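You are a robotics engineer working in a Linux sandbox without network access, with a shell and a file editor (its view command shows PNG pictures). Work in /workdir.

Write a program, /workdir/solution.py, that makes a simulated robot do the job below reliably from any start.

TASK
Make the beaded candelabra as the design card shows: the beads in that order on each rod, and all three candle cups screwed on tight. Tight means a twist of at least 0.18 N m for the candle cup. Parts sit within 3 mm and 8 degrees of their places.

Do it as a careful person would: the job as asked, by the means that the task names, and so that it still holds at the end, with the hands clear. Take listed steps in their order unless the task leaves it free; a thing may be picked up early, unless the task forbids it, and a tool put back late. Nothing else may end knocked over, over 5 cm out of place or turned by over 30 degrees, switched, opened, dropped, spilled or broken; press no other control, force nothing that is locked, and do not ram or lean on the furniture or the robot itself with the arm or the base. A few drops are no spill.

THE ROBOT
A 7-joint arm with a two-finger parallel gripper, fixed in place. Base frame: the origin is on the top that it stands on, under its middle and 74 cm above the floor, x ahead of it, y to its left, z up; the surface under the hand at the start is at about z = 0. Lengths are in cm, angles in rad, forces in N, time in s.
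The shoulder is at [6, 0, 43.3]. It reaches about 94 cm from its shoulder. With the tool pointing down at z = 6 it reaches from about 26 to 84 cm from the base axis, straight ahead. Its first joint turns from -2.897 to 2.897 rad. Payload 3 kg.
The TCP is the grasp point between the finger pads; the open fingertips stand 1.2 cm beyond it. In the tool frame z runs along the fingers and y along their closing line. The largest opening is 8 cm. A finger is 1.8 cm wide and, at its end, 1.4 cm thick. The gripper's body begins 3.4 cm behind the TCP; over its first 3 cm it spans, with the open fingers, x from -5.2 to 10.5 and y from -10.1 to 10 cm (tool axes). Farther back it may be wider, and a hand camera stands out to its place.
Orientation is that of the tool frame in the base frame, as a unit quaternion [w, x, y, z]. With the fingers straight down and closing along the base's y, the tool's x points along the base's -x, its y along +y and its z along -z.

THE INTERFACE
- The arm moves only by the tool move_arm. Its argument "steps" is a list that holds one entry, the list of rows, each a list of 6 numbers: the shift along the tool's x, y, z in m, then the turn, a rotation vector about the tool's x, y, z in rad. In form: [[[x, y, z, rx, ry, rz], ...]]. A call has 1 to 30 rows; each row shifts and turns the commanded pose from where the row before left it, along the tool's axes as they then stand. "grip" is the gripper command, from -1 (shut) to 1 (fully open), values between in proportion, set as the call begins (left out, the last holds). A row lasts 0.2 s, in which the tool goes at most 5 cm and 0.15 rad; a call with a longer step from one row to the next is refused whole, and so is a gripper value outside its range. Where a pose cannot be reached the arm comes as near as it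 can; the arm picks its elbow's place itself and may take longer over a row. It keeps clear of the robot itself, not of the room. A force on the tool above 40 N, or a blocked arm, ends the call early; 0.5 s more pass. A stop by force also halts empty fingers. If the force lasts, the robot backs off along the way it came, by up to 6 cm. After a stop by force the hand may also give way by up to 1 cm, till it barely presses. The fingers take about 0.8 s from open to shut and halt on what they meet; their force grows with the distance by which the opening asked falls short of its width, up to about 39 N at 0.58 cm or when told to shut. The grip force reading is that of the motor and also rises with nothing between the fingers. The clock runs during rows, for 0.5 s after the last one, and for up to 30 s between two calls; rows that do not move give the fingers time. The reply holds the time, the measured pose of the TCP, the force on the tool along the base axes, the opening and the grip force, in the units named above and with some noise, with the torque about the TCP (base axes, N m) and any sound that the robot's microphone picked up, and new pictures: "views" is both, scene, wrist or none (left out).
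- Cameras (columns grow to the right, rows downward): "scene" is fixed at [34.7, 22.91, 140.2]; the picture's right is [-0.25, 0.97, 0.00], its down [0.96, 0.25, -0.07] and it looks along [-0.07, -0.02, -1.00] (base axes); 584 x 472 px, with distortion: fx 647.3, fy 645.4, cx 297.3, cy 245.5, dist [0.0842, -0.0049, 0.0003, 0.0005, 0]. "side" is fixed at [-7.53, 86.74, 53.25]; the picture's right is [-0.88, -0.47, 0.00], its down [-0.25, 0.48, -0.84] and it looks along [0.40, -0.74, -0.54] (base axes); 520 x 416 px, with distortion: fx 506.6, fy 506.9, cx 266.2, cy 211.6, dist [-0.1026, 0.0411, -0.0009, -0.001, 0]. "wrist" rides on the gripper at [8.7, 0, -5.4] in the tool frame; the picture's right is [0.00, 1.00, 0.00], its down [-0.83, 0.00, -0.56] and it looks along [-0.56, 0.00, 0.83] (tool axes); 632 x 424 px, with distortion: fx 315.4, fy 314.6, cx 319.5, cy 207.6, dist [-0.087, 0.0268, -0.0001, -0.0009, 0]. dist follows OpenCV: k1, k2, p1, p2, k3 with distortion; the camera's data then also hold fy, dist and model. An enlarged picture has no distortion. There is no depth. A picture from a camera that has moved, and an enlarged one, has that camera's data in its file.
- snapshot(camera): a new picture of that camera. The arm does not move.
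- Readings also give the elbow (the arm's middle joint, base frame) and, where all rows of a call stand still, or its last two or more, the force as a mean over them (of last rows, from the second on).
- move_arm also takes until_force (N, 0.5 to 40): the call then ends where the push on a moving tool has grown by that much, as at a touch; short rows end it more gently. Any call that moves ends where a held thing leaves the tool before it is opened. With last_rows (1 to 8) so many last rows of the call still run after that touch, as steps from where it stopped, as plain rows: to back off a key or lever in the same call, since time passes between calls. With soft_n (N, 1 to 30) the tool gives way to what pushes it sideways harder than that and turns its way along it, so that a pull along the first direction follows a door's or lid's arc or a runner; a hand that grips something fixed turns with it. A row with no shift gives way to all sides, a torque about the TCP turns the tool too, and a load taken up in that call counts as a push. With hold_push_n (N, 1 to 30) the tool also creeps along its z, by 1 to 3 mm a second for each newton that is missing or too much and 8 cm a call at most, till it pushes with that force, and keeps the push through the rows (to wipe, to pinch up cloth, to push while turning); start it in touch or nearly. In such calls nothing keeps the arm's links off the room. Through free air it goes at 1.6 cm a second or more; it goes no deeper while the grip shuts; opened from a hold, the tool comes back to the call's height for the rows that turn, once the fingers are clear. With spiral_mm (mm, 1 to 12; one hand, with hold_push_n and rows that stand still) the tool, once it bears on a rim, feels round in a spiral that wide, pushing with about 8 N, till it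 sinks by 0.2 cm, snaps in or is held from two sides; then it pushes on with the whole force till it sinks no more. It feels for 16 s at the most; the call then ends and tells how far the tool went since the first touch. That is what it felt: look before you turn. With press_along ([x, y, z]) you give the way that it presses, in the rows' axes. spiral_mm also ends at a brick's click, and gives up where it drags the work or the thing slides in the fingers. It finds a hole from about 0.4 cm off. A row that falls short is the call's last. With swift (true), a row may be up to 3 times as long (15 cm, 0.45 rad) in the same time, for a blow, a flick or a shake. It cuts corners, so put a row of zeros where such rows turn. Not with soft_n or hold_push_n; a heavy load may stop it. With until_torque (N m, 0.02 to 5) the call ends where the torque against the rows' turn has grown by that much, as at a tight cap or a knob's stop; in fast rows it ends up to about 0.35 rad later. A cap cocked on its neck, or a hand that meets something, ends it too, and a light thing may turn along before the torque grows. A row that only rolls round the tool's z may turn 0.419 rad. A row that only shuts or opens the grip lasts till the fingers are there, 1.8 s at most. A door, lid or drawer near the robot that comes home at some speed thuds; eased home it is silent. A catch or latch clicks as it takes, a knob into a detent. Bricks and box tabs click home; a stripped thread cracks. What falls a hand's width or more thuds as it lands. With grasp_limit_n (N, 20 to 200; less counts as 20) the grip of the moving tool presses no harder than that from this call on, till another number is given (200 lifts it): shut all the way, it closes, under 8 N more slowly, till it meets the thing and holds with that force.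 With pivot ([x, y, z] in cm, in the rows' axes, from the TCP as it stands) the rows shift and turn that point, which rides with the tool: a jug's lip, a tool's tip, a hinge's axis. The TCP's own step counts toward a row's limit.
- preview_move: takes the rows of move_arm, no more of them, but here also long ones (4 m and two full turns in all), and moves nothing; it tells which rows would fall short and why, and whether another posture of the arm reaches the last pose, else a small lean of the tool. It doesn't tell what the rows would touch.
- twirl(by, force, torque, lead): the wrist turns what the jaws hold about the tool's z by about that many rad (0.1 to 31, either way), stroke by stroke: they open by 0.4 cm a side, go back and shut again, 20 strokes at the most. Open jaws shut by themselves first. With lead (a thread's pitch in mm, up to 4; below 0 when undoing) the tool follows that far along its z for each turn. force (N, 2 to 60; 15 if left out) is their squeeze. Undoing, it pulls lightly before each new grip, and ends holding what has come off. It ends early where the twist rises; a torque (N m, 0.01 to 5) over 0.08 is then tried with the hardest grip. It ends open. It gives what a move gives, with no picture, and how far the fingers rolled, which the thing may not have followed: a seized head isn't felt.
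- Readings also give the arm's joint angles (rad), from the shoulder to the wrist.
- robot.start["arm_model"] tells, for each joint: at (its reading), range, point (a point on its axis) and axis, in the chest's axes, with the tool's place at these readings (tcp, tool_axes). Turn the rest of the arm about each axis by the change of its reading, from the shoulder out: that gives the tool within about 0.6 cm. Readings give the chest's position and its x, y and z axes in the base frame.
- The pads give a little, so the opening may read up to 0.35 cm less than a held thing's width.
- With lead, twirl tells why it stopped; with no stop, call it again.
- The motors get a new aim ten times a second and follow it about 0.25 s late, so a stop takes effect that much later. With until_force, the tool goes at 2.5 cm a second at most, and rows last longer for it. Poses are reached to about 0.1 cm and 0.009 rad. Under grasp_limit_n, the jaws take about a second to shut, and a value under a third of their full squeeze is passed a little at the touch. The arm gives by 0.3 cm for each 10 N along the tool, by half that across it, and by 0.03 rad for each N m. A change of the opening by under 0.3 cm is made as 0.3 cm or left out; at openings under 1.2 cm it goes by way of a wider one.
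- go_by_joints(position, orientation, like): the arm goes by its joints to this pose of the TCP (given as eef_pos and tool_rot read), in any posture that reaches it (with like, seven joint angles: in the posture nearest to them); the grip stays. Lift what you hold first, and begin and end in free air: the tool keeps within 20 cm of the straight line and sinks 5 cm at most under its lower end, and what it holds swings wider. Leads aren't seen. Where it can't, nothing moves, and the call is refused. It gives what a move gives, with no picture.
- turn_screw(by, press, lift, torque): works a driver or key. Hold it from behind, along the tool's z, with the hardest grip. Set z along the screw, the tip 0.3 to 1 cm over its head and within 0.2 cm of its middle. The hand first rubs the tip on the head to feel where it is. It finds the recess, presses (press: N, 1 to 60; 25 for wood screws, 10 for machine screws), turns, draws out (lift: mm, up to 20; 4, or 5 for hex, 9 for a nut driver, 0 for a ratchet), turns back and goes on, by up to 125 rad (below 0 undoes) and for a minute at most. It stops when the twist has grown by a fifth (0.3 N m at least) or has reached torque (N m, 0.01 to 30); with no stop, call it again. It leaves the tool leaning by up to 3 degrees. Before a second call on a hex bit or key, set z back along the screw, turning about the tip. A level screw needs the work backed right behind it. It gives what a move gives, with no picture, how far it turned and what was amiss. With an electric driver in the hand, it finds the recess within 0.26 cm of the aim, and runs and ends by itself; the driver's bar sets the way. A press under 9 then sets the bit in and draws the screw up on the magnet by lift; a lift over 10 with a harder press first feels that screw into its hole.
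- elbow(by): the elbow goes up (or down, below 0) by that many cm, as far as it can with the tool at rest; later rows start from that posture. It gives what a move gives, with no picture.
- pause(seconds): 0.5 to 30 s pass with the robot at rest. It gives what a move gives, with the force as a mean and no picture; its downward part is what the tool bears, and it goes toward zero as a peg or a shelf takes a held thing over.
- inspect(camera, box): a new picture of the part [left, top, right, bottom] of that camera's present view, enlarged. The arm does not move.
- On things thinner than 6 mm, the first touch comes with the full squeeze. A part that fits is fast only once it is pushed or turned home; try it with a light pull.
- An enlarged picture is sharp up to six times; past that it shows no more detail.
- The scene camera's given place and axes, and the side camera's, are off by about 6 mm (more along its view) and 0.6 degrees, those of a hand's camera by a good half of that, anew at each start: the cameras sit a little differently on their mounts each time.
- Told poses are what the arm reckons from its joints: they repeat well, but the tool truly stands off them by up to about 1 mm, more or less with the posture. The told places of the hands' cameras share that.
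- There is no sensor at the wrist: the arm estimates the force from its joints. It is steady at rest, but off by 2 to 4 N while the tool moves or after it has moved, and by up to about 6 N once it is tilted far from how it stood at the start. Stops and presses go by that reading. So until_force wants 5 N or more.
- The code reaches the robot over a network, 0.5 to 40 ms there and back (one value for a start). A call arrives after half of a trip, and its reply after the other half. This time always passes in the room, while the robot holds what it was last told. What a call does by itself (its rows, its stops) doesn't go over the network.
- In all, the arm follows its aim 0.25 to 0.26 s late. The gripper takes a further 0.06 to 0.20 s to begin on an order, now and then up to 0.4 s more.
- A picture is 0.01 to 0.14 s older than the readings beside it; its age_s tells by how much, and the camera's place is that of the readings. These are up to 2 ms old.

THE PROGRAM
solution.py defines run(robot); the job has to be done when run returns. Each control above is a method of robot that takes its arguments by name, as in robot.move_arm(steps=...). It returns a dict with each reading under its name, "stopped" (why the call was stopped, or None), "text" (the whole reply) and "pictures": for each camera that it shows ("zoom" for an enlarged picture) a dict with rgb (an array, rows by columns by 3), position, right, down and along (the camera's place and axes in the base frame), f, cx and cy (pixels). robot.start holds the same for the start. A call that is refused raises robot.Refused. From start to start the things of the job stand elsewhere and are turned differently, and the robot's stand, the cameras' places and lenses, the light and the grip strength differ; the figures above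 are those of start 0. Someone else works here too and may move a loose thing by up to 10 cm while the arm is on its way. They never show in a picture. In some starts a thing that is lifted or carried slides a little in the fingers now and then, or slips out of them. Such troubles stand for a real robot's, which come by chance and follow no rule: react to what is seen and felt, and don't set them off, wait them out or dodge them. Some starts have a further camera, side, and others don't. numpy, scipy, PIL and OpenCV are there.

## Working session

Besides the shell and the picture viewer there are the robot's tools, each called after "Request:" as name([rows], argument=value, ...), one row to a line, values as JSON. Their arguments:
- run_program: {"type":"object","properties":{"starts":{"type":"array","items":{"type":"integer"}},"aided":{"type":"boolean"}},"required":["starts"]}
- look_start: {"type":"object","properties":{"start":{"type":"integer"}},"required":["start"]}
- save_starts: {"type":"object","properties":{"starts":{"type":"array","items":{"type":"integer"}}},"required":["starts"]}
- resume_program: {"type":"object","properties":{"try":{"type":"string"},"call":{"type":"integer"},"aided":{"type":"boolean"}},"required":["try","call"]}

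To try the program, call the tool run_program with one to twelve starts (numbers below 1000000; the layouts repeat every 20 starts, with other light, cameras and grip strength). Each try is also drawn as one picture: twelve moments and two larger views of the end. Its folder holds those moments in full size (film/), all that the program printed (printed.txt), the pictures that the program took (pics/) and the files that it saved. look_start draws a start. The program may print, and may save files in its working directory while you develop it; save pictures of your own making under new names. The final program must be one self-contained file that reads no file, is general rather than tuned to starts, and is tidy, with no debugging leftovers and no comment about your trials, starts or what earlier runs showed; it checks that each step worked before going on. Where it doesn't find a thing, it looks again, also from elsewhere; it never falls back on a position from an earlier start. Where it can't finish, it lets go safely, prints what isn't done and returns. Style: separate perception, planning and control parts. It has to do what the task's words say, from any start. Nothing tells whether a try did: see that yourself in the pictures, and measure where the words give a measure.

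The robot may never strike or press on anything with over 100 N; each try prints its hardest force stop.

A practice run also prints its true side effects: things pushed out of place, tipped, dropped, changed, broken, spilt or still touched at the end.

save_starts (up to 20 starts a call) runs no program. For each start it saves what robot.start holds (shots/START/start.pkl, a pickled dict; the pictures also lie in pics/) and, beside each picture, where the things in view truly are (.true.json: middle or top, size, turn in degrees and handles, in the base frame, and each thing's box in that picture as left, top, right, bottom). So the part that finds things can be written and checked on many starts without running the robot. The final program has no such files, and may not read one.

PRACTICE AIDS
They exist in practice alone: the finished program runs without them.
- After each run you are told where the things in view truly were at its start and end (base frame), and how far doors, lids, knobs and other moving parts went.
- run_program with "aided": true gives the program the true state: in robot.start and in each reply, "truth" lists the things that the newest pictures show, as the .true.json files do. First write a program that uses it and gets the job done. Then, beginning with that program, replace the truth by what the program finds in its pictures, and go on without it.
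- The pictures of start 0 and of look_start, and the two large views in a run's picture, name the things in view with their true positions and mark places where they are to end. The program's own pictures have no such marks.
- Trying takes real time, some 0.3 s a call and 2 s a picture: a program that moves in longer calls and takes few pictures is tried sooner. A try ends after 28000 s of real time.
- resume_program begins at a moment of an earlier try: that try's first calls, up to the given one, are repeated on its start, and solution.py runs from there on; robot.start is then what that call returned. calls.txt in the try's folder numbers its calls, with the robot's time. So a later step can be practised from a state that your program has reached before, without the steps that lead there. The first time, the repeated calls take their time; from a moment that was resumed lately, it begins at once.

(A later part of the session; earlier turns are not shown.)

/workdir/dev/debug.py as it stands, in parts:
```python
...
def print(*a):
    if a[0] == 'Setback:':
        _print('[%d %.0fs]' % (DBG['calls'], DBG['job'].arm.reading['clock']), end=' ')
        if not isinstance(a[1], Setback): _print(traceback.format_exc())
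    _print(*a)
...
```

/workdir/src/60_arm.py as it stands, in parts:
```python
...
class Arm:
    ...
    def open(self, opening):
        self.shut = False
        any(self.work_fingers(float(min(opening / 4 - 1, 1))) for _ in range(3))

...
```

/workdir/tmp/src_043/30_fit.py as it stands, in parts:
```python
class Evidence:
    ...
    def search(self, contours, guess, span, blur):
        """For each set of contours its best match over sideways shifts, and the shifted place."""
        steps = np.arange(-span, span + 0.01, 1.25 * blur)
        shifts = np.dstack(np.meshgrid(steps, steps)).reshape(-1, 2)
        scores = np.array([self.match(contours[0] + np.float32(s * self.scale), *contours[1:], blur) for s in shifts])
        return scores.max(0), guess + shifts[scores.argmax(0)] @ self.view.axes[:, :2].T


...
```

```bash
cd /workdir; cat src/45_world.py src/50_plans.py
```

```text
def prism_distance(sideways, above):
    """The distance to an upright prism, from those to its wall and to its top."""
    return np.where((sideways > 0) & (above > 0), np.hypot(sideways, above), np.maximum(sideways, above))


class World:
    """All that stands on the table, and how far points in space are from it."""
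    FAR = 4.0       # greater distances are not told apart

    def __init__(self, base, mats, card, clutter, parts, rods):
        self.base, self.mats, self.card, self.parts, self.rods = base, mats, card, parts, rods
        self.slack = 0.0        # how far the hand may enter the clutter's hull, which is wider than the clutter
        free = [(clutter <= z).astype(np.uint8) for z in range(32)]
        beside = [np.minimum(cv2.distanceTransform(f, cv2.DIST_L2, 5) * CELL, self.FAR) for f in free]
        self.clutter = np.array(
            [np.min([np.hypot(beside[z - k], max(k - 1, 0)) for k in range(min(z, 4) + 1)], 0)
             - np.clip(clutter - z - 0.5, 0, cv2.distanceTransform(1 - free[z], cv2.DIST_L2, 5) * CELL)
             for z in range(32)], np.float32)

    def with_slack(self, slack):
        world = copy(self)
        world.slack = slack
        return world

    def without(self, part):
        world = copy(self)
        world.parts = [other for other in self.parts if other is not part]
        return world

    def floor(self, xy, margin=0.0):
        """The height of the table, a mat or the base under points."""
        return np.max([slab.top * (slab.outside(xy[..., :2]) < margin) for slab in (self.base, *self.mats)], 0)

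    def resting_heights(self, part):
        """The least and the greatest height at which a part's middle lies if it rests on what is under it."""
        phase = np.linspace(0, 2 * np.pi, 32)[:, None, None]
        first, second = across(part.axis)
        radii, heights = SHAPES[part.kind].profile.T[..., None]
        skin = (radii * (np.cos(phase) * first + np.sin(phase) * second) + heights * part.axis).reshape(-1, 3)
        return [np.max(self.floor(part.centre + skin, margin) - skin[:, 2]) for margin in (-0.25, 0.25)]

    def pillars(self, without):
        """The rods with their loads, the loose parts and the arm's column as (place, radius, top)."""
        yield SHOULDER[:2], COLUMN_RADIUS, 52.0
        cup, leeway = SHAPES["cup"], min(self.slack / 3, 0.7)
        for rod in self.rods:
            if rod is not without:
                seat = rod.seat(rod.beads)[2]
                wide = [count for count in range(1, rod.beads + 1) if SHAPES[rod.design[count - 1]].widest > 1.25]
                if wide:
                    yield rod.tip[:2], 1.6 - leeway, rod.seat(wide[-1])[2]
                if rod.beads:
                    yield rod.tip[:2], 1.25 - leeway, seat
                if rod.has_cup:
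                    yield rod.tip[:2], cup.widest, seat + 1.3
                    yield rod.tip[:2], cup.radius, seat + cup.below + cup.above
                yield rod.tip[:2], 0.75 - leeway / 2, rod.tip[2]
        for part in self.parts:
            if part is not without:
                shape = SHAPES[part.kind]
                yield part.centre[:2], shape.widest, part.centre[2] + shape.above + 0.2

    def distance(self, points, without=None):
        """The distance of points from all but the table, the mats and one rod or part."""
        flat = points.reshape(-1, 3)
        x, y, z = np.array(flat.T, np.float32, order="C")
        index = (z, (x - GRID_ORIGIN[0]) / CELL + 0.5, (y - GRID_ORIGIN[1]) / CELL + 0.5)
        nearest = self.clutter.ravel()[np.ravel_multi_index([i.astype(int) for i in index], self.clutter.shape, "clip")]
        nearest += self.slack
        for slab in (self.base, STAND):
            near = np.flatnonzero(z < slab.top + self.FAR)
            nearest[near] = np.minimum(nearest[near], prism_distance(slab.outside(flat[near, :2]), z[near] - slab.top))
        if self.card:
            nearest = np.minimum(nearest, self.card.distance(flat))
        low, high = (np.array([extreme(x), extreme(y), extreme(z)]) for extreme in (np.min, np.max))
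        for place, radius, top in self.pillars(without):
            reach = radius + self.FAR
            if low[2] < top + self.FAR and np.all((place > low[:2] - reach) & (place < high[:2] + reach)):
                square = (x - float(place[0])) ** 2 + (y - float(place[1])) ** 2
                near = np.flatnonzero((square < reach ** 2) & (z < top + self.FAR))
                nearest[near] = np.minimum(nearest[near], prism_distance(np.sqrt(square[near]) - radius, z[near] - top))
        return nearest.reshape(points.shape[:-1])

    def above_floor(self, points, margin):
        """The height of points over what lies under them, as far as it is small."""
        heights = points[..., 2].copy()
        low = heights < BASE_TOP + 2.5
        heights[low] -= self.floor(points[low], margin)
        return heights

    def body_room(self, positions, axes):
        """For poses of the hand: the room round its body."""
        points = positions[:, None] + BODY_POINTS @ np.swapaxes(axes, 1, 2)
        return np.minimum(self.distance(points), self.above_floor(points, 0.5)).min(1)

    def finger_room(self, positions, axes, opening, target=None):
        """For poses of the hand: the room round its fingers, under them, and under them if a mat lay nearer."""
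        points = positions[:, None] + finger_points(round(opening, 1)) @ np.swapaxes(axes, 1, 2)
        return self.distance(points, target).min(1), *(self.above_floor(points, m).min(1) for m in (0.0, 0.3))

    def link_room(self, joints):
        """For rows of joint angles: the room round the forearm and the wrist."""
        positions, axes, elbows, wrists, sides = forward_kinematics(joints)
        centres = np.stack([(elbows + wrists) / 2, (elbows + 3 * wrists) / 4 + 6 * sides, wrists + 7 * sides, wrists,
                            positions - HAND_LENGTH * axes[..., 2]], 1)
        points = (centres[:, :, None] + LINK_RADIUS * spread_directions(30)[8:]).reshape(len(joints), -1, 3)
        return np.minimum(self.distance(points), points[..., 2] - MAT_TOP).min(1)

    @property
    def transit_height(self):
        """The height of the TCP at which the hand and its load pass over the candelabra."""
        return ROD_TIPS[1] + 4 + 2.5 * self.rods[1].has_cup


BEAD_PITCHES = np.radians([-36, -24, -12, -6, 0, 6, 12, 24, 36])    # how the tool may lean against a hole
CUP_PITCHES = np.radians([-18, -12, -6, 0, 6, 12, 18])
OPENING_MARGIN = 0.45
HOPELESS = 25.0                         # the cost of a step for which there is no plan
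HALF_STROKE = 0.55                      # how far the hand turns either way while it screws a cup on
SLACKS = (0, 0.8, 2, 4)                 # how far the hand may enter the clutter's hull, tried in turn
SWING_STEP = 0.8                        # the most that a joint turns in one call
BULGES = np.array(sorted(product([0], (0, -0.25, 0.25, -0.5, 0.5), [0], (0, -0.25, 0.25, -0.5, 0.6), [0],
                                 (0, -0.4, 0.4), [0]), key=np.linalg.norm))     # detours of the joints
ROD_VIEWS = np.array([[0, -3.0, 7.5], [0, 1.5, 5.5]])       # where the camera sights a tip, in the tool frame


def pitches_for(kind):
    return CUP_PITCHES if kind == "cup" else BEAD_PITCHES


@dataclass
class Hold:
    """How a part sits between the fingers, in the tool frame. The axis points toward the wrist."""
    kind: str
    centre: np.ndarray
    axis: np.ndarray

    @property
    def threadable(self):
        aligned = angle_between(self.axis, -TOOL_Z) < pitches_for(self.kind)[-1] + 0.12 and abs(self.axis[1]) < 0.35
        return aligned and self.centre[2] < FINGER_REACH + 0.1

    @property
    def mouth(self):
        """The lower end of its hole."""
        return self.centre - SHAPES[self.kind].below * self.axis

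    @staticmethod
    def pitched(kind, pitch):
        return Hold(kind, 0.7 * TOOL_Z, np.array([np.sin(pitch), 0, -np.cos(pitch)]))

    @staticmethod
    def of(kind, pose, centre, axis):
        axis = axis @ pose.axes
        return Hold(kind, pose.to_tool(centre), -axis if kind != "cup" and axis[2] > 0 else axis)


@dataclass
class Plan:
    """A pose to come down to from above, and the joint angles with which to set out."""
    pose: Pose
    joints: np.ndarray = None
    cost: float = 0.0
    shift: np.ndarray = None        # for a slide: how far the hand goes on from there


def crowding(room, least, ample):
    """A cost that grows from nothing at ample room and is infinite below the least."""
    return np.where(room < least, np.inf, 3 * ramp(room, ample, least) ** 2)


def posture_costs(world, joints):
    """How awkward rows of joint angles are."""
    margin = np.minimum(joints - JOINT_LOW, JOINT_HIGH - joints)
    return (crowding(margin, 0.02, np.array([0.3, 0.3, 0.3, 0.1, 0.3, 0.2, 0.8])).sum(1) / 2
            + crowding(world.link_room(joints), -1.0, 3.0) + 1.5 * crowding(shoulder_room(joints), 0.0, 3.5)
            + crowding(forward_kinematics(joints).elbows[:, 2], 35, 60)
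            + 0.35 * np.abs(joints[:, 2]) + 0.2 * np.abs(joints[:, 4]))


def choose_posture(world, pose, now, refused, height):
    """The best joint angles above a pose from which the arm can sink to it, and their cost."""
    low, high = inverse_kinematics(pose), inverse_kinematics(pose.raised_to(max(height, world.transit_height)))
    if not len(low) or not len(high):
        return None, np.inf
    change = np.abs(high[:, None] - low)[..., [0, 2, 4, 5, 6]].sum(-1)
    costs = np.min(posture_costs(world, low) + 0.2 * change + np.where(change > 3.5, np.inf, 0), 1)
    costs += 0.5 * posture_costs(world, high) + 0.04 * np.abs(high - now).sum(1)
    for plan in refused:
        if plan.joints is not None and np.linalg.norm(plan.pose.position - pose.position) < 4:
            costs += 1.5 * ramp(np.abs(high - plan.joints)[:, :5].max(1), 1.0, 0.3)
    return high[np.argmin(costs)], costs.min()


def best_plan(world, positions, axes, costs, opening, target, now, refused, height=0.0):
    """The cheapest of many poses, counting the room for the hand and the posture of the arm."""
    for plan in refused:
        near = np.linalg.norm(positions - plan.pose.position, axis=1) < 3
        costs = costs + near * ramp(turn_between(axes, plan.pose.axes), 0.6, 0.15) * (4 if plan.joints is None else 0.7)
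    order = np.argsort(costs)
    best, postures, bound = Plan(None, None, np.inf), {}, np.inf
    for batch in np.array_split(order, np.arange(300, len(order), 300)):
        if not costs[batch[0]] < bound:
            break
        beside, below, by_edge = world.finger_room(positions[batch], axes[batch], opening, target)
        totals = costs[batch] + crowding(beside, 0.08, 0.9) + 0.15 * crowding(below, 0.08, 0.5) + 2 * (by_edge < 0)
        batch, totals = batch[totals < bound], totals[totals < bound]
        if len(batch):
            totals += crowding(world.body_room(positions[batch], axes[batch]), 0.3, 2.2)
        for i in np.argsort(totals):
            if not totals[i] < bound:
                break
            pose = Pose(positions[batch[i]], axes[batch[i]])
            key = np.rint(np.append(pose.axes * 6, pose.position / 4)).astype(int).tobytes()
            if key not in postures:
                postures[key] = choose_posture(world, pose, now, refused, height)
            joints, cost = postures[key]
            if totals[i] + cost < best.cost:
                best = Plan(pose, joints, totals[i] + cost)
            bound = best.cost - 0.3 - 0.7 * min(min(c for _, c in postures.values()), 3)
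    return best if best.pose else None


def with_least_slack(world, slacks, planner):
    """The plan that enters the clutter's hull no further than it must."""
    for slack in slacks:
        plan = planner(world.with_slack(slack))
        if plan:
            return replace(plan, cost=plan.cost + 2 * slack)
    return None


def grasp_frames(part):
    """Tool axes that close on a part across its hole or, where it lies on its side, any way."""
    level = unit(np.cross(part.axis, UP)) if part.axis[2] < 0.9995 else TOOL_X
    spin = np.radians(np.arange(0, 360, 5))
    closing = turn(np.outer(spin, part.axis)) @ level
    if part.kind in ("teal", "green") and part.axis[2] < 0.9:
        closing = np.concatenate([closing, turn(np.outer(spin[::2], UP)) @ level])
    if part.kind == "blue" and part.axis[2] < 0.35:
        closing = np.concatenate([closing, [part.axis, -part.axis]])
    closing = closing[np.abs(closing[:, 2]) < 0.45]
    steepest = unit(closing * closing[:, 2:] - UP)
    along_hole = np.arctan2(np.cross(steepest, closing) @ part.axis, -steepest @ part.axis)
    leans = np.column_stack([np.tile(np.radians(np.arange(-55, 56, 5)), (len(closing), 1)), along_hole])[..., None]
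    z = np.cos(leans) * steepest[:, None] + np.sin(leans) * np.cross(closing, steepest)[:, None]
    y = np.broadcast_to(closing[:, None], z.shape)
    frames = np.stack([np.cross(y, z), y, z], -1).reshape(-1, 3, 3)
    return frames[frames[:, 2, 2] < -0.5]


def grasp_opening(kind):
    return 2 * (max(SHAPES[kind].radius, SHAPES[kind].above) + OPENING_MARGIN)


def plan_grasp(world, part, onward, now, refused, like=None):
    """The best way to grip a part: at best so that it can be threaded at once, at the costs `onward`."""
    shape, axes, pitches = SHAPES[part.kind], grasp_frames(part), pitches_for(part.kind)
    held = part.axis @ axes
    if part.kind != "cup":
        held *= -np.sign(held[:, 2:] + 1e-9)
    pitch, skew = np.arctan2(held[:, 0], -held[:, 2]), np.abs(held[:, 1])
    direct = (np.abs(pitch) < pitches[-1] + 0.05) & (skew < 0.1)
    rights_itself = (pitch > np.radians(-42)) & (pitch < np.radians(66)) & (skew < 0.25)
    detour = np.where(rights_itself, 4, 9) if part.axis[2] < 0.9995 else 7
    costs = np.where(direct, np.interp(pitch, pitches, onward - onward.min()), detour) + 5 * np.minimum(pitch ** 2, 0.5)
    costs += 6 * (skew > 0.7)
    costs += 1.5 * (1 + axes[:, 2, 2]) + 8 * axes[:, 2, 1] ** 2
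    costs += ramp(pitch, -0.15, -0.5) * direct      # leaning that way hides the hole from the camera
    if like:
        costs += np.minimum(4 * turn_between(axes, like.axes), 1.5)
    if part.kind == "cup":
        contacts = np.zeros((1, 3))
        costs[np.abs(pitch) > 1.35] = np.inf
    else:
        depths = [d for d in (0.35, 0.6, 0.75, 0.85, 0.95) if d + shape.above > 1.25]
        contacts = np.array([[x, 0, z] for x in (0, -0.3, 0.3, -0.55, 0.55) for z in depths])
    positions = part.centre + 0.6 * part.axis * (part.kind == "cup") - np.einsum("nij,cj->nci", axes, contacts)
    costs = costs[:, None] + 5 * contacts[:, 0] ** 2 + 0.6 * (contacts[:, 2] - contacts[:, 2].min())
    costs += 3 * (contacts[:, 2] > 0.9)
    return with_least_slack(world, SLACKS, lambda roomier: best_plan(
        roomier, positions.reshape(-1, 3), np.repeat(axes, len(contacts), 0), costs.ravel(),
        grasp_opening(part.kind), part, now, refused))


def grasp_cost(world, part, now):
    """How awkward it would be to grip a bead that lay so."""
    plan = plan_grasp(world, part, np.zeros(len(BEAD_PITCHES)), now, [])
    return min(plan.cost, HOPELESS) if plan else HOPELESS


def headings(count):
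    """Level unit vectors, evenly all the way round."""
    return turn(np.outer(np.arange(count) * 2 * np.pi / count, UP)) @ TOOL_X


def all_round(axes, step):
    """Tool axes turned about the upright in steps of so many degrees."""
    return (turn(np.outer(np.radians(np.arange(0, 360, step)), UP))[:, None] @ axes).reshape(-1, 3, 3)


def leaning(pitches):
    return DOWN @ turn(np.outer(pitches, TOOL_Y))


def plan_look(world, point, now, refused):
    """A pose at the height of transit in which the tool points at a place."""
    axes = all_round(leaning(np.radians([0, 15, -15, 30, -30])), 20)
    positions = point + axes[..., 2] * (world.transit_height + 1 - point[2]) / axes[:, 2:, 2]
    return best_plan(world.with_slack(2), positions, axes, 10 * (1 + axes[:, 2, 2]), 4.0, None, now, refused)


def plan_glance(world, part, onward, now, refused):
    """A pose that points at a part from the height of transit, if possible with the axes for gripping it."""
    plan = plan_grasp(world, part, onward, now, refused)
    if plan and plan.pose.axes[2, 2] < -0.8:
        station = plan.pose.drawn_back_to(world.transit_height)
        if path_clearance(world, station.position[None], station.axes[None])[0] > 1.5:
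            return plan
    return plan_look(world, part.centre, now, refused)


def slide_goals(world, part, now):
    """The shifts along which a bead is free to slide, each with the cost of gripping it at their end."""
    shape, level = SHAPES[part.kind], world.floor(part.centre, -0.3)
    room, goals = min(world.distance(part.centre[None])[0], shape.widest + 0.3), []
    for shift in np.concatenate([length * headings(16) for length in (3.0, 6.0)]):
        track = part.centre + np.linspace(0.3, 1, 6)[:, None] * shift
        floors = world.floor(track, 0.9)
        if world.distance(track).min() >= room and floors.max() <= level and floors[-1] == world.floor(track[-1], -1):
            end = Part(part.kind, np.append(track[-1, :2], floors[-1] + shape.below))
            goals.append((shift, grasp_cost(world, end, now) + 0.2 * np.linalg.norm(shift)))
    return sorted(goals, key=lambda goal: goal[1])[:8]


def slide_touches(world, part):
    """Poses in which the shut fingers bear on a bead once it lies flat, at best on its middle, and their costs."""
    leans = np.radians([[roll, pitch, 0] for roll in (0, 12, -12, 24, -24) for pitch in range(-50, 51, 10)])
    axes, sides = all_round(DOWN @ turn(leans), 15), np.vstack([np.zeros(3), headings(8)])
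    slopes = np.sign(axes[:, None, 2].round(1))
    contacts = FINGER_REACH * TOOL_Z - slopes * [0.9, 1.4, 0] - (slopes == 0) * (sides @ axes) * [0.6, 1.0, 0]
    top = np.append(part.centre[:2], world.floor(part.centre, -0.3) + 2 * SHAPES[part.kind].above)
    positions = top + 0.5 * sides - np.einsum("nij,nsj->nsi", axes, contacts)
    costs = 15 * (1 + axes[:, 2:, 2]) + 4 * sides.any(1)
    return positions.reshape(-1, 3), np.repeat(axes, len(sides), 0), costs.ravel()


def plan_slide(world, part, goals, now, refused):
    """The pose in which to press on a bead, with the shift that draws it to a better place."""
    positions, axes, costs = slide_touches(world, part)
    failed = [unit(plan.shift) for plan in refused if plan.joints is None and plan.shift is not None
              and np.linalg.norm((plan.pose.position - part.centre)[:2]) < 3.5]

    def cramp(roomier, which, shift=0.0):
        return (crowding(roomier.body_room(positions[which] + shift, axes[which]), 0.3, 2.2)
                + crowding(roomier.finger_room(positions[which] + shift, axes[which], 0.0)[0], 0.08, 0.9))

    def cheapest(roomier):
        at_start = costs + np.concatenate([cramp(roomier, some) for some in np.array_split(np.arange(len(costs)), 30)])
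        best, plans = np.argsort(at_start)[:min(np.isfinite(at_start).sum(), 1000)], []
        for shift, cost in goals if len(best) else ():
            totals = (costs[best] + cost + sum(5 + 3 * (unit(shift) @ way > 0.8) for way in failed)
                      + np.maximum(cramp(roomier, best, shift / 2), cramp(roomier, best, shift)))
            plan = best_plan(roomier, positions[best], axes[best], totals, 0.0, None, now, refused)
            if plan and len(inverse_kinematics(plan.pose.moved(shift))):
                plans.append(replace(plan, shift=shift))
        return min(plans, key=lambda plan: plan.cost, default=None)

    return with_least_slack(world, SLACKS[:-1], cheapest)


def upright_frames(hold, step):
    """Tool axes, all the way round, with which a held part stands upright."""
    return all_round(DOWN @ turn_onto(hold.axis, -TOOL_Z), step)


def sweep_costs(world, positions, axes):
    """The cost of the room that the hand has at both ends of a screwing stroke."""
    return sum(crowding(world.body_room(positions, turn(side * 1.1 * HALF_STROKE * UP) @ axes), 0.3, 2.2) / 2
               for side in (-1, 1))


def plan_threading(world, rod, hold, now, refused):
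    """The pose in which to let go of a part on a rod."""
    deepest = min(rod.bare - 0.15, 2.6) if hold.kind != "cup" else rod.bare
    depths = np.array([d for d in (deepest, 1.8, 1.1) if d <= deepest])
    axes = upright_frames(hold, 7.5)
    positions = (rod.tip - axes @ hold.mouth)[:, None] - depths[:, None] * UP
    costs = np.tile(0.6 * (deepest - depths), len(axes))
    for tip in ROD_VIEWS:
        costs += np.repeat(crowding(world.body_room(rod.tip - axes @ tip, axes), 0.3, 1.5), len(depths))
    positions, axes = positions.reshape(-1, 3), np.repeat(axes, len(depths), 0)
    if hold.kind == "cup":
        costs += sweep_costs(world, positions, axes)
    return best_plan(world, positions, axes, costs, grasp_opening(hold.kind), rod, now, refused,
                     rod.tip[2] + ROD_VIEWS[0, 2])


def onward_costs(world, rod, now, refused):
    """For each pitch at which the rod's next part may be held: the cost of threading it."""
    kind = rod.top_part.kind
    plans = [plan_threading(world, rod, Hold.pitched(kind, pitch), now, refused) for pitch in pitches_for(kind)]
    return np.array([min(plan.cost, HOPELESS) if plan else HOPELESS for plan in plans])


def plan_turning(world, rod, grip, now, refused):
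    """The pose about which the hand turns to screw a cup on."""
    axes = all_round(leaning(CUP_PITCHES), 10)
    positions = np.tile(rod.top_part.centre + grip.height * UP, (len(axes), 1))
    costs = 30 * (1 + axes[:, 2, 2]) + sweep_costs(world, positions, axes)
    return best_plan(world, positions, axes, costs, grip.opening, rod, now, refused)


def free_spots(world, near, count):
    """Level places on or near the mats with room round them, the best first."""
    xy = GRID[::8, ::8].reshape(-1, 2)
    xy = xy[(world.floor(xy, 3.0) == world.floor(xy, -3.0)) & (world.floor(xy, 12.0) > 0)]
    spots = np.column_stack([xy, world.floor(xy)])
    ring = np.concatenate([r * spread_directions(24)[:12] for r in (1.0, 4.0, 8.0)]) + UP
    reach = np.linalg.norm(xy - SHOULDER[:2], axis=1)
    costs = (3 * np.mean(ramp(world.distance(spots[:, None] + ring), 4, 0), 1) + 3 * ramp(np.abs(reach - 44), 8, 30)
             + crowding(world.distance(spots + UP), 3.0, 4.0) + 0.015 * np.linalg.norm(xy - near[:2], axis=1)
             + 0.7 * (spots[:, 2] == 0) + 9 * (spots[:, 2] > MAT_TOP))
    chosen = []
    while len(chosen) < count and costs.min() < np.inf:
        chosen.append((spots[np.argmin(costs)], costs.min()))
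        costs[np.linalg.norm(spots - chosen[-1][0], axis=1) < 5] = np.inf
    return chosen


def plan_set_down(world, hold, near, now, refused):
    """The pose in which to put a part on a free spot: upright or else lying so that the next grip can right it."""
    frames = np.concatenate([all_round(leaning(np.radians(np.arange(-30, 56, 2.5))), 15), upright_frames(hold, 15)])
    shape, axes = SHAPES[hold.kind], frames @ hold.axis
    tilt = axis_gap(hold.kind, axes, UP)
    fingertips = (finger_points(3.0) @ np.swapaxes(frames, 1, 2))[..., 2].min(1)
    offsets = -frames @ hold.centre
    offsets[:, 2] = np.maximum(offsets[:, 2] + shape.depth(axes[:, 2]), 0.12 - fingertips)
    spots = free_spots(world, near, 6)

    def cheapest(costs_at):
        return best_plan(world, np.concatenate([spot + offsets for spot, _ in spots]),
                         np.tile(frames, (len(spots), 1, 1)),
                         np.concatenate([costs_at(spot) + cost + 1 + frames[:, 2, 2] for spot, cost in spots]),
                         grasp_opening(hold.kind), None, now, refused)

    def standing(_):
        return np.where(tilt < 0.38, 25 * tilt ** 2, np.inf)

    def lying(spot):
        ways = headings(12)[:6]
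        regrip = np.array([grasp_cost(world, Part(hold.kind, spot + shape.widest * UP, axis=way), now)
                           if hold.kind == "blue" else 0.0 for way in ways])
        at_rest = CUP_LEAN if hold.kind == "cup" else np.pi / 2
        return regrip[np.argmax(np.abs(axes @ ways.T), 1)] + 4 * np.abs(tilt - at_rest)

    return cheapest(standing) or cheapest(lying) if spots else None


def path_clearance(world, positions, axes):
    """For the poses along a path: the room that the hand and a load in it have."""
    return np.min([world.body_room(positions, axes), *world.finger_room(positions, axes, 4.0),
                   world.distance(positions + 2 * axes[..., 2])], 0)


def nearest_posture(pose, like):
    joints = inverse_kinematics(pose, 240)
    return joints[np.argmin(np.sum((joints - like) ** 2, 1))] if len(joints) else None


def joint_path(stops, step):
    """Joint angles from the first stop through the others, with no joint turning more than a step between two."""
    legs = zip(stops, stops[1:])
    return np.concatenate([np.linspace(a, b, int(np.abs(b - a).max() / step) + 2)[1:] for a, b in legs])


def posture_above(pose, joints, height):
    """The joint angles after a straight rise to a height, or None if the arm cannot follow all the way."""
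    for level in np.append(np.arange(pose.position[2], height, 3.0)[1:], height):
        joints = nearest_posture(pose.raised_to(level), joints)
        if joints is None or shoulder_room(joints[None])[0] < -0.5:
            return None
    return joints


def sidesteps(world, pose):
    """Short level shifts and leans that take the wrist away from the shoulder, those with most room first."""
    ways = turn(np.outer([0, 0.7, -0.7, 1.4, -1.4], UP)) @ unit((pose.position - SHOULDER) * [1, 1, 0])
    positions = pose.position + np.concatenate([3 * ways, 0 * ways, 3 * ways])
    axes = turn(np.cross(UP, np.concatenate([0 * ways, 0.2 * ways, 0.2 * ways]))) @ pose.axes
    rooms = np.minimum(path_clearance(world, positions, axes), 1.0) if world else np.ones(len(axes))
    return [Pose(positions[i], axes[i]) for i in np.argsort(-rooms, kind="stable") if rooms[i] > rooms.max() - 0.8]


def tightness(world, path):
    """How far a path of joint angles falls short of ample room; only near its ends may it be as tight as they are."""
    positions, axes = forward_kinematics(path)[:2]
    over_base = np.where(world.base.outside(positions[:, :2]) < 18, positions[:, 2] - world.transit_height + 3.5, 9)
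    rooms = np.min([path_clearance(world, positions, axes), world.link_room(path) + 1.5, over_base], 0)
    ample = np.min([room + 0.25 * np.linalg.norm(positions - end, axis=1) for room, end in (
        (rooms[0], positions[0]), (max(rooms[-1], -SLACKS[-1]), positions[-1]))], 0, initial=3)
    return np.inf if np.any(rooms < np.minimum(ample, 1.5) - 0.3) else np.max(ample - rooms, initial=0)


def arch(first, last, bulge):
    """Joint angles from the first to the last, which leave the even way by a bulge in the middle."""
    share = np.linspace(0, 1, int(np.abs(last - first).max() / SWING_STEP) + 2 + bulge.any())[:, None]
    return np.clip(first + share * (last - first) + np.sin(np.pi * share) * bulge, JOINT_LOW, JOINT_HIGH)


def plan_transit(world, start, now, goal, joints):
    """The poses above start and goal between which the joints can turn freely and the angles on the way, or None."""
    best, least = None, np.inf
    for rise in (0, 3, 6, 10, 14, 18):
        height = world.transit_height + rise
        first = now if start.position[2] > height - 0.5 else posture_above(start, now, height)
        last = posture_above(goal, joints, height)
        if first is None or last is None:
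            continue
        for bulge in BULGES:
            cost = 0.05 * rise + 1.5 * np.linalg.norm(bulge)
            if cost > least:
                break
            stops = arch(first, last, bulge)
            path = np.vstack([first, joint_path(stops, 0.06)])
            cost += max(1.9 - shoulder_room(path).min(), 0)
            if cost < least and (cost := cost + tightness(world, path)) < least:
                best, least = (start.raised_to(height), goal.raised_to(height), stops[1:]), cost
    return best


def survey_poses():
    """Two arcs of places from which the hand camera sees the whole table."""
    arcs = [(a, 22, 0, 14) for a in range(-80, 101, 15)] + [(a, 46, np.pi, 19) for a in range(100, -81, -20)]
    for azimuth, reach, facing, pitch in arcs:
        heading = turn(UP * np.radians(azimuth))
        axes = heading @ turn(UP * facing) @ turn(TOOL_Y * np.radians(pitch)) @ DOWN
        yield Pose(SHOULDER + heading @ [reach, 0, -1.3] - axes @ CAMERA_PLACE, axes)
```

```bash
cd /workdir; nproc; for d in runs/043_* runs/042_* runs/041_*; do echo "$d $(wc -l < $d/calls.txt) calls $(ls $d/pics | grep -c png) pics; $(stat -c %y $d/solution.py | cut -c12-19) $(ls -tr $d/pics/* | head -1 | xargs stat -c %y | cut -c12-19) $(stat -c %y $d/film.png | cut -c12-19)"; done; for s in 4011 1002 3008; do echo == $s; cat runs/043_start$s/printed.txt; done
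```

```text
2
runs/043_start1002 2097 calls 238 pics; 12:05:50 00:00:00 00:00:00
runs/043_start1205 3577 calls 730 pics; 12:05:25 00:00:00 00:00:00
runs/043_start1306 1631 calls 179 pics; 12:05:50 00:00:00 00:00:00
runs/043_start1409 1458 calls 181 pics; 12:05:26 00:00:00 00:00:00
runs/043_start2004 1598 calls 182 pics; 12:05:37 00:00:00 00:00:00
runs/043_start3008 1529 calls 186 pics; 12:05:26 00:00:00 00:00:00
runs/043_start4011 1715 calls 192 pics; 12:05:36 00:00:00 00:00:00
runs/043_start5015 1541 calls 184 pics; 12:05:49 00:00:00 00:00:00
runs/043_start6016 1621 calls 167 pics; 12:05:52 00:00:00 00:00:00
runs/043_start7017 1707 calls 189 pics; 12:05:27 00:00:00 00:00:00
runs/043_start8019 1906 calls 169 pics; 12:05:38 00:00:00 00:00:00
runs/043_start9000 1737 calls 197 pics; 12:05:38 00:00:00 00:00:00
runs/042_start45 834 calls 0 pics; 12:02:09  00:00:00
runs/041_start45 832 calls 0 pics; 11:45:55  00:00:00
== 4011
Setback: the hand was stopped on its way: stopped in row 3: the arm was blocked (arm near the robot's body); the commanded pose is now the measured one
The first outer cup is tight at a twist of 0.35 N m.
The second outer cup is tight at a twist of 0.38 N m.
The middle cup is tight at a twist of 0.36 N m.
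The candelabra is complete.
== 1002
Setback: the fingers do not get hold of the gold part
The first outer cup is tight at a twist of 0.31 N m.
Setback: the hand was stopped on its way: stopped in row 2: the arm was blocked (arm near the robot's body); the commanded pose is now the measured one
The second outer cup is tight at a twist of 0.29 N m.
Setback: the hand was stopped on its way: stopped in row 2: the arm was blocked (arm near the robot's body); the commanded pose is now the measured one
The middle cup is tight at a twist of 0.43 N m.
The candelabra is complete.
== 3008
Setback: the blue part is not where it was
The first outer cup is tight at a twist of 0.43 N m.
The second outer cup is tight at a twist of 0.37 N m.
The middle cup is tight at a twist of 0.35 N m.
The candelabra is complete.ls: cannot access 'runs/042_start45/pics': No such file or directory
ls: cannot access 'runs/042_start45/pics/*': No such file or directory
stat: missing operand
Try 'stat --help' for more information.
ls: cannot access 'runs/041_start45/pics': No such file or directory
ls: cannot access 'runs/041_start45/pics/*': No such file or directory
stat: missing operand
Try 'stat --help' for more information.
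```

```bash
cd /workdir; grep -h "creep False" runs/0[34]*_start*/printed.txt | awk '$0 ~ /of -/' | head -70; echo; grep -h "creep True" runs/0[34]*_start*/printed.txt | awk '$0 ~ /of -/' | sed 's/.*of \(-[0-9.]*\).*/\1/' | cut -c1-4 | sort | uniq -c
```

```text
[939 1192s] creep False left [ 0.05  0.02 -1.53] of -2.60 F [0.9, -1.5, 0.9] tilt 0.005
[981 1240s] creep False left [-0.01  0.04 -1.52] of -2.60 F [-2.2, -3.4, -1.3] tilt 0.002
[1134 1455s] creep False left [-0.   -0.06 -0.63] of -0.90 F [1.3, -3.6, -0.8] tilt 0.004
[1333 1733s] creep False left [-0.01 -0.02 -0.63] of -0.90 F [0.6, -1.4, -3.5] tilt 0.005
[1555 2021s] creep False left [-0.   -0.02 -0.63] of -0.90 F [-1.0, -1.3, 1.0] tilt 0.006
[289 310s] creep False left [-0.02 -0.   -1.09] of -2.60 F [0.5, 2.0, 0.0] tilt 0.005
[480 544s] creep False left [-0.02  0.03 -2.29] of -2.60 F [-0.6, 1.1, -1.3] tilt 0.003
[566 638s] creep False left [ 0.01 -0.04 -1.5 ] of -2.60 F [-2.1, 1.3, -2.6] tilt 0.003
[821 940s] creep False left [-0.02  0.01 -0.56] of -0.90 F [2.1, 0.3, -7.5] tilt 0.007
[1101 1252s] creep False left [-0.05  0.01 -0.62] of -0.90 F [1.7, 1.7, -4.4] tilt 0.006
[1385 1550s] creep False left [-0.01  0.02 -0.18] of -0.90 F [0.3, 0.7, -1.9] tilt 0.004
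[1389 1556s] creep False left [ 0.05  0.02 -0.54] of -0.90 F [-0.7, 1.5, -2.1] tilt 0.003
[483 546s] creep False left [-0.02  0.03  0.08] of -2.60 F [-0.4, 0.7, -0.1] tilt 0.003
[487 551s] creep False left [-0.06 -0.01  0.1 ] of -2.60 F [2.1, -0.4, -0.5] tilt 0.003
[491 557s] creep False left [-0.07 -0.   -0.1 ] of -2.60 F [-1.1, -0.5, 0.3] tilt 0.003
[495 563s] creep False left [-0.03 -0.01 -0.06] of -2.60 F [-0.7, -0.5, -0.9] tilt 0.003
[499 568s] creep False left [-0.04 -0.02 -0.05] of -2.60 F [-0.6, -0.4, 0.7] tilt 0.003
[780 875s] creep False left [-0.01  0.05 -0.22] of -2.60 F [0.3, -1.2, 1.0] tilt 0.006
[1009 1130s] creep False left [-0.01  0.04 -1.05] of -2.60 F [-0.6, -1.6, 1.7] tilt 0.002
[1230 1377s] creep False left [ 0.02 -0.03 -0.58] of -0.90 F [-1.4, -0.5, 0.1] tilt 0.003
[1468 1667s] creep False left [-0.02 -0.05 -0.58] of -0.90 F [1.2, 0.0, -1.6] tilt 0.002
[1763 1994s] creep False left [-0.02  0.05 -0.17] of -0.90 F [-0.5, -0.7, 2.0] tilt 0.004
[1767 2000s] creep False left [ 0.02  0.02 -0.57] of -0.90 F [-0.1, -1.2, 1.0] tilt 0.004
[833 929s] creep False left [ 0.05 -0.06 -0.71] of -2.60 F [-0.3, -1.0, -2.0] tilt 0.005
[162 170s] creep False left [ 0.09 -0.03 -0.12] of -2.60 F [-1.9, 1.5, 1.6] tilt 0.004
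[300 338s] creep False left [-0.01 -0.03 -0.99] of -2.60 F [0.1, -0.8, -0.7] tilt 0.005
[342 388s] creep False left [-0.02 -0.03 -1.86] of -2.60 F [-1.2, -0.2, 0.5] tilt 0.006
[525 598s] creep False left [-0.01  0.    0.02] of -2.60 F [-0.4, -1.1, 1.0] tilt 0.003
[529 604s] creep False left [-0.02 -0.05 -0.03] of -2.60 F [-0.1, -1.3, -2.0] tilt 0.003
[616 704s] creep False left [-0.06  0.05 -0.7 ] of -2.60 F [1.0, 2.4, -1.3] tilt 0.006
[661 761s] creep False left [-0.01  0.   -0.17] of -2.60 F [-1.7, 1.0, 2.3] tilt 0.005
[665 767s] creep False left [-0.05  0.02 -0.08] of -2.60 F [0.8, 1.9, 0.0] tilt 0.005
[669 773s] creep False left [-0.02 -0.01 -0.12] of -2.60 F [-0.8, 0.6, 0.5] tilt 0.005
[801 926s] creep False left [ 0.   -0.02 -1.54] of -2.60 F [-1.8, 0.4, -0.4] tilt 0.005
[930 1071s] creep False left [ 0.01 -0.01 -0.55] of -0.90 F [-1.2, -0.3, 2.9] tilt 0.005
[1129 1322s] creep False left [ 0.    0.03 -0.59] of -0.90 F [0.6, 0.3, -3.8] tilt 0.003
[1342 1577s] creep False left [-0.05  0.   -0.53] of -0.90 F [-0.6, 0.2, 1.5] tilt 0.002
[559 599s] creep False left [ 0.05 -0.01 -0.19] of -2.60 F [-1.5, -1.3, -0.7] tilt 0.006
[649 702s] creep False left [-0.01 -0.01 -0.13] of -2.60 F [-0.5, 0.9, 1.2] tilt 0.003
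[653 707s] creep False left [-0.01  0.1  -0.15] of -2.60 F [0.1, 0.5, 1.0] tilt 0.003
[657 713s] creep False left [ 0.05  0.01 -0.08] of -2.60 F [1.1, 0.9, 0.7] tilt 0.003
[661 719s] creep False left [ 0.09 -0.11 -0.7 ] of -2.60 F [2.0, -1.5, 0.5] tilt 0.004
[965 1037s] creep False left [ 0.01 -0.02 -0.63] of -0.90 F [-0.5, -1.0, 0.1] tilt 0.004
[1183 1297s] creep False left [ 0.    0.   -0.63] of -0.90 F [-0.2, -1.3, -0.3] tilt 0.005
[1406 1568s] creep False left [-0.02  0.   -0.68] of -0.90 F [-0.8, -1.6, -0.1] tilt 0.002
[124 123s] creep False left [-0.01 -0.01 -1.79] of -2.60 F [-0.8, -0.4, 1.8] tilt 0.005
[468 531s] creep False left [-0.04  0.01 -0.46] of -2.60 F [-0.3, -0.4, 0.3] tilt 0.005
[472 538s] creep False left [ 0.04 -0.02 -0.55] of -2.60 F [-1.0, -0.6, 1.0] tilt 0.005
[618 689s] creep False left [ 0.01 -0.01 -2.12] of -2.60 F [-0.7, 0.8, -0.2] tilt 0.003
[849 959s] creep False left [ 0.06  0.06 -0.14] of -1.65 F [-1.3, -0.9, 2.5] tilt 0.005
[932 1064s] creep False left [-0.04 -0.02 -0.62] of -0.90 F [-0.4, 0.3, -1.3] tilt 0.004
[1505 1654s] creep False left [-0.01  0.04 -0.62] of -0.90 F [0.1, 1.6, -2.3] tilt 0.005
[1716 1922s] creep False left [ 0.06 -0.05 -0.16] of -0.90 F [-0.6, 1.9, 1.0] tilt 0.001
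[1720 1928s] creep False left [ 0.06 -0.05 -0.58] of -0.90 F [-0.5, 0.6, -1.0] tilt 0.001
[196 213s] creep False left [ 0.05  0.02 -1.77] of -2.60 F [0.9, -1.2, 0.6] tilt 0.003
[291 324s] creep False left [ 0.06 -0.   -0.19] of -1.65 F [-0.9, -1.3, -0.7] tilt 0.007
[341 384s] creep False left [-0.03  0.05 -1.69] of -2.60 F [3.5, -0.6, -0.9] tilt 0.002
[976 1106s] creep False left [ 0.03 -0.09 -0.59] of -0.90 F [0.3, 1.2, 3.1] tilt 0.006
[1240 1410s] creep False left [-0.01 -0.05 -0.62] of -0.90 F [0.2, 0.9, 1.2] tilt 0.003
[1508 1716s] creep False left [-0.01 -0.01 -0.59] of -0.90 F [1.9, 2.8, 1.6] tilt 0.001
[337 402s] creep False left [-0.    0.01 -0.26] of -2.60 F [-0.5, 0.8, 2.4] tilt 0.003
[341 409s] creep False left [ 0.   -0.   -1.62] of -2.60 F [0.3, 1.8, 2.1] tilt 0.003
[560 664s] creep False left [ 0.05  0.01 -1.59] of -2.60 F [-2.2, 1.4, 1.9] tilt 0.005
[599 709s] creep False left [ 0.03 -0.03 -1.42] of -2.60 F [-1.6, 2.2, 1.9] tilt 0.002
[908 1111s] creep False left [-0.   -0.03 -0.58] of -0.90 F [-0.8, -0.8, 3.9] tilt 0.003
[1108 1360s] creep False left [ 0.04  0.07 -0.63] of -0.90 F [-1.1, 2.1, -1.0] tilt 0.001
[1315 1619s] creep False left [-0.07 -0.   -0.54] of -0.90 F [-1.7, 1.9, 4.1] tilt 0.004
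[169 183s] creep False left [-0.04 -0.04 -1.51] of -2.60 F [0.0, 1.5, -0.1] tilt 0.003
[706 830s] creep False left [-0.01  0.01 -0.25] of -2.60 F [0.4, 0.9, -2.3] tilt 0.010
[889 1034s] creep False left [-0.01 -0.06 -1.55] of -2.60 F [0.8, -0.1, -1.2] tilt 0.005

      1 -1.1
     69 -1.6
    273 -2.6
```

```bash
cd /workdir; cat > tmp/creepstat.py <<'E'
import glob,re,collections
rows=[]
for f in sorted(glob.glob('runs/0[234]*_start*/printed.txt')):
    kind=None; hold=''
    for l in open(f):
        m=re.search(r'==== fetch (\w+) (\w+)',l)
        if m: kind=m.group(1); rod=m.group(2)
        if ' hold [' in l: hold=l.strip()
        m=re.search(r'\[(\d+) .*creep (\w+) left \[(.*?)\] of (-[\d.]+)',l)
        if m and kind!='cup':
            z=float(m.group(3).split()[2]); rows.append((f.split('/')[1],m.group(1),kind,rod,m.group(2),z,float(m.group(4)),hold))
print(len(rows), sum(r[4]=='False' for r in rows))
print(collections.Counter((r[2],r[4]) for r in rows))
for r in sorted([r for r in rows if r[4]=='False' and -1.3<r[5]<-0.3],key=lambda r:-r[5]): print(r[:7], r[7][:150])
E
python3 tmp/creepstat.py
```

```text
Traceback (most recent call last):
  File "/workdir/tmp/creepstat.py", line 11, in <module>
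    z=float(m.group(3).split()[2]); rows.append((f.split('/')[1],m.group(1),kind,rod,m.group(2),z,float(m.group(4)),hold))
                                                                                 ^^^
NameError: name 'rod' is not defined
```

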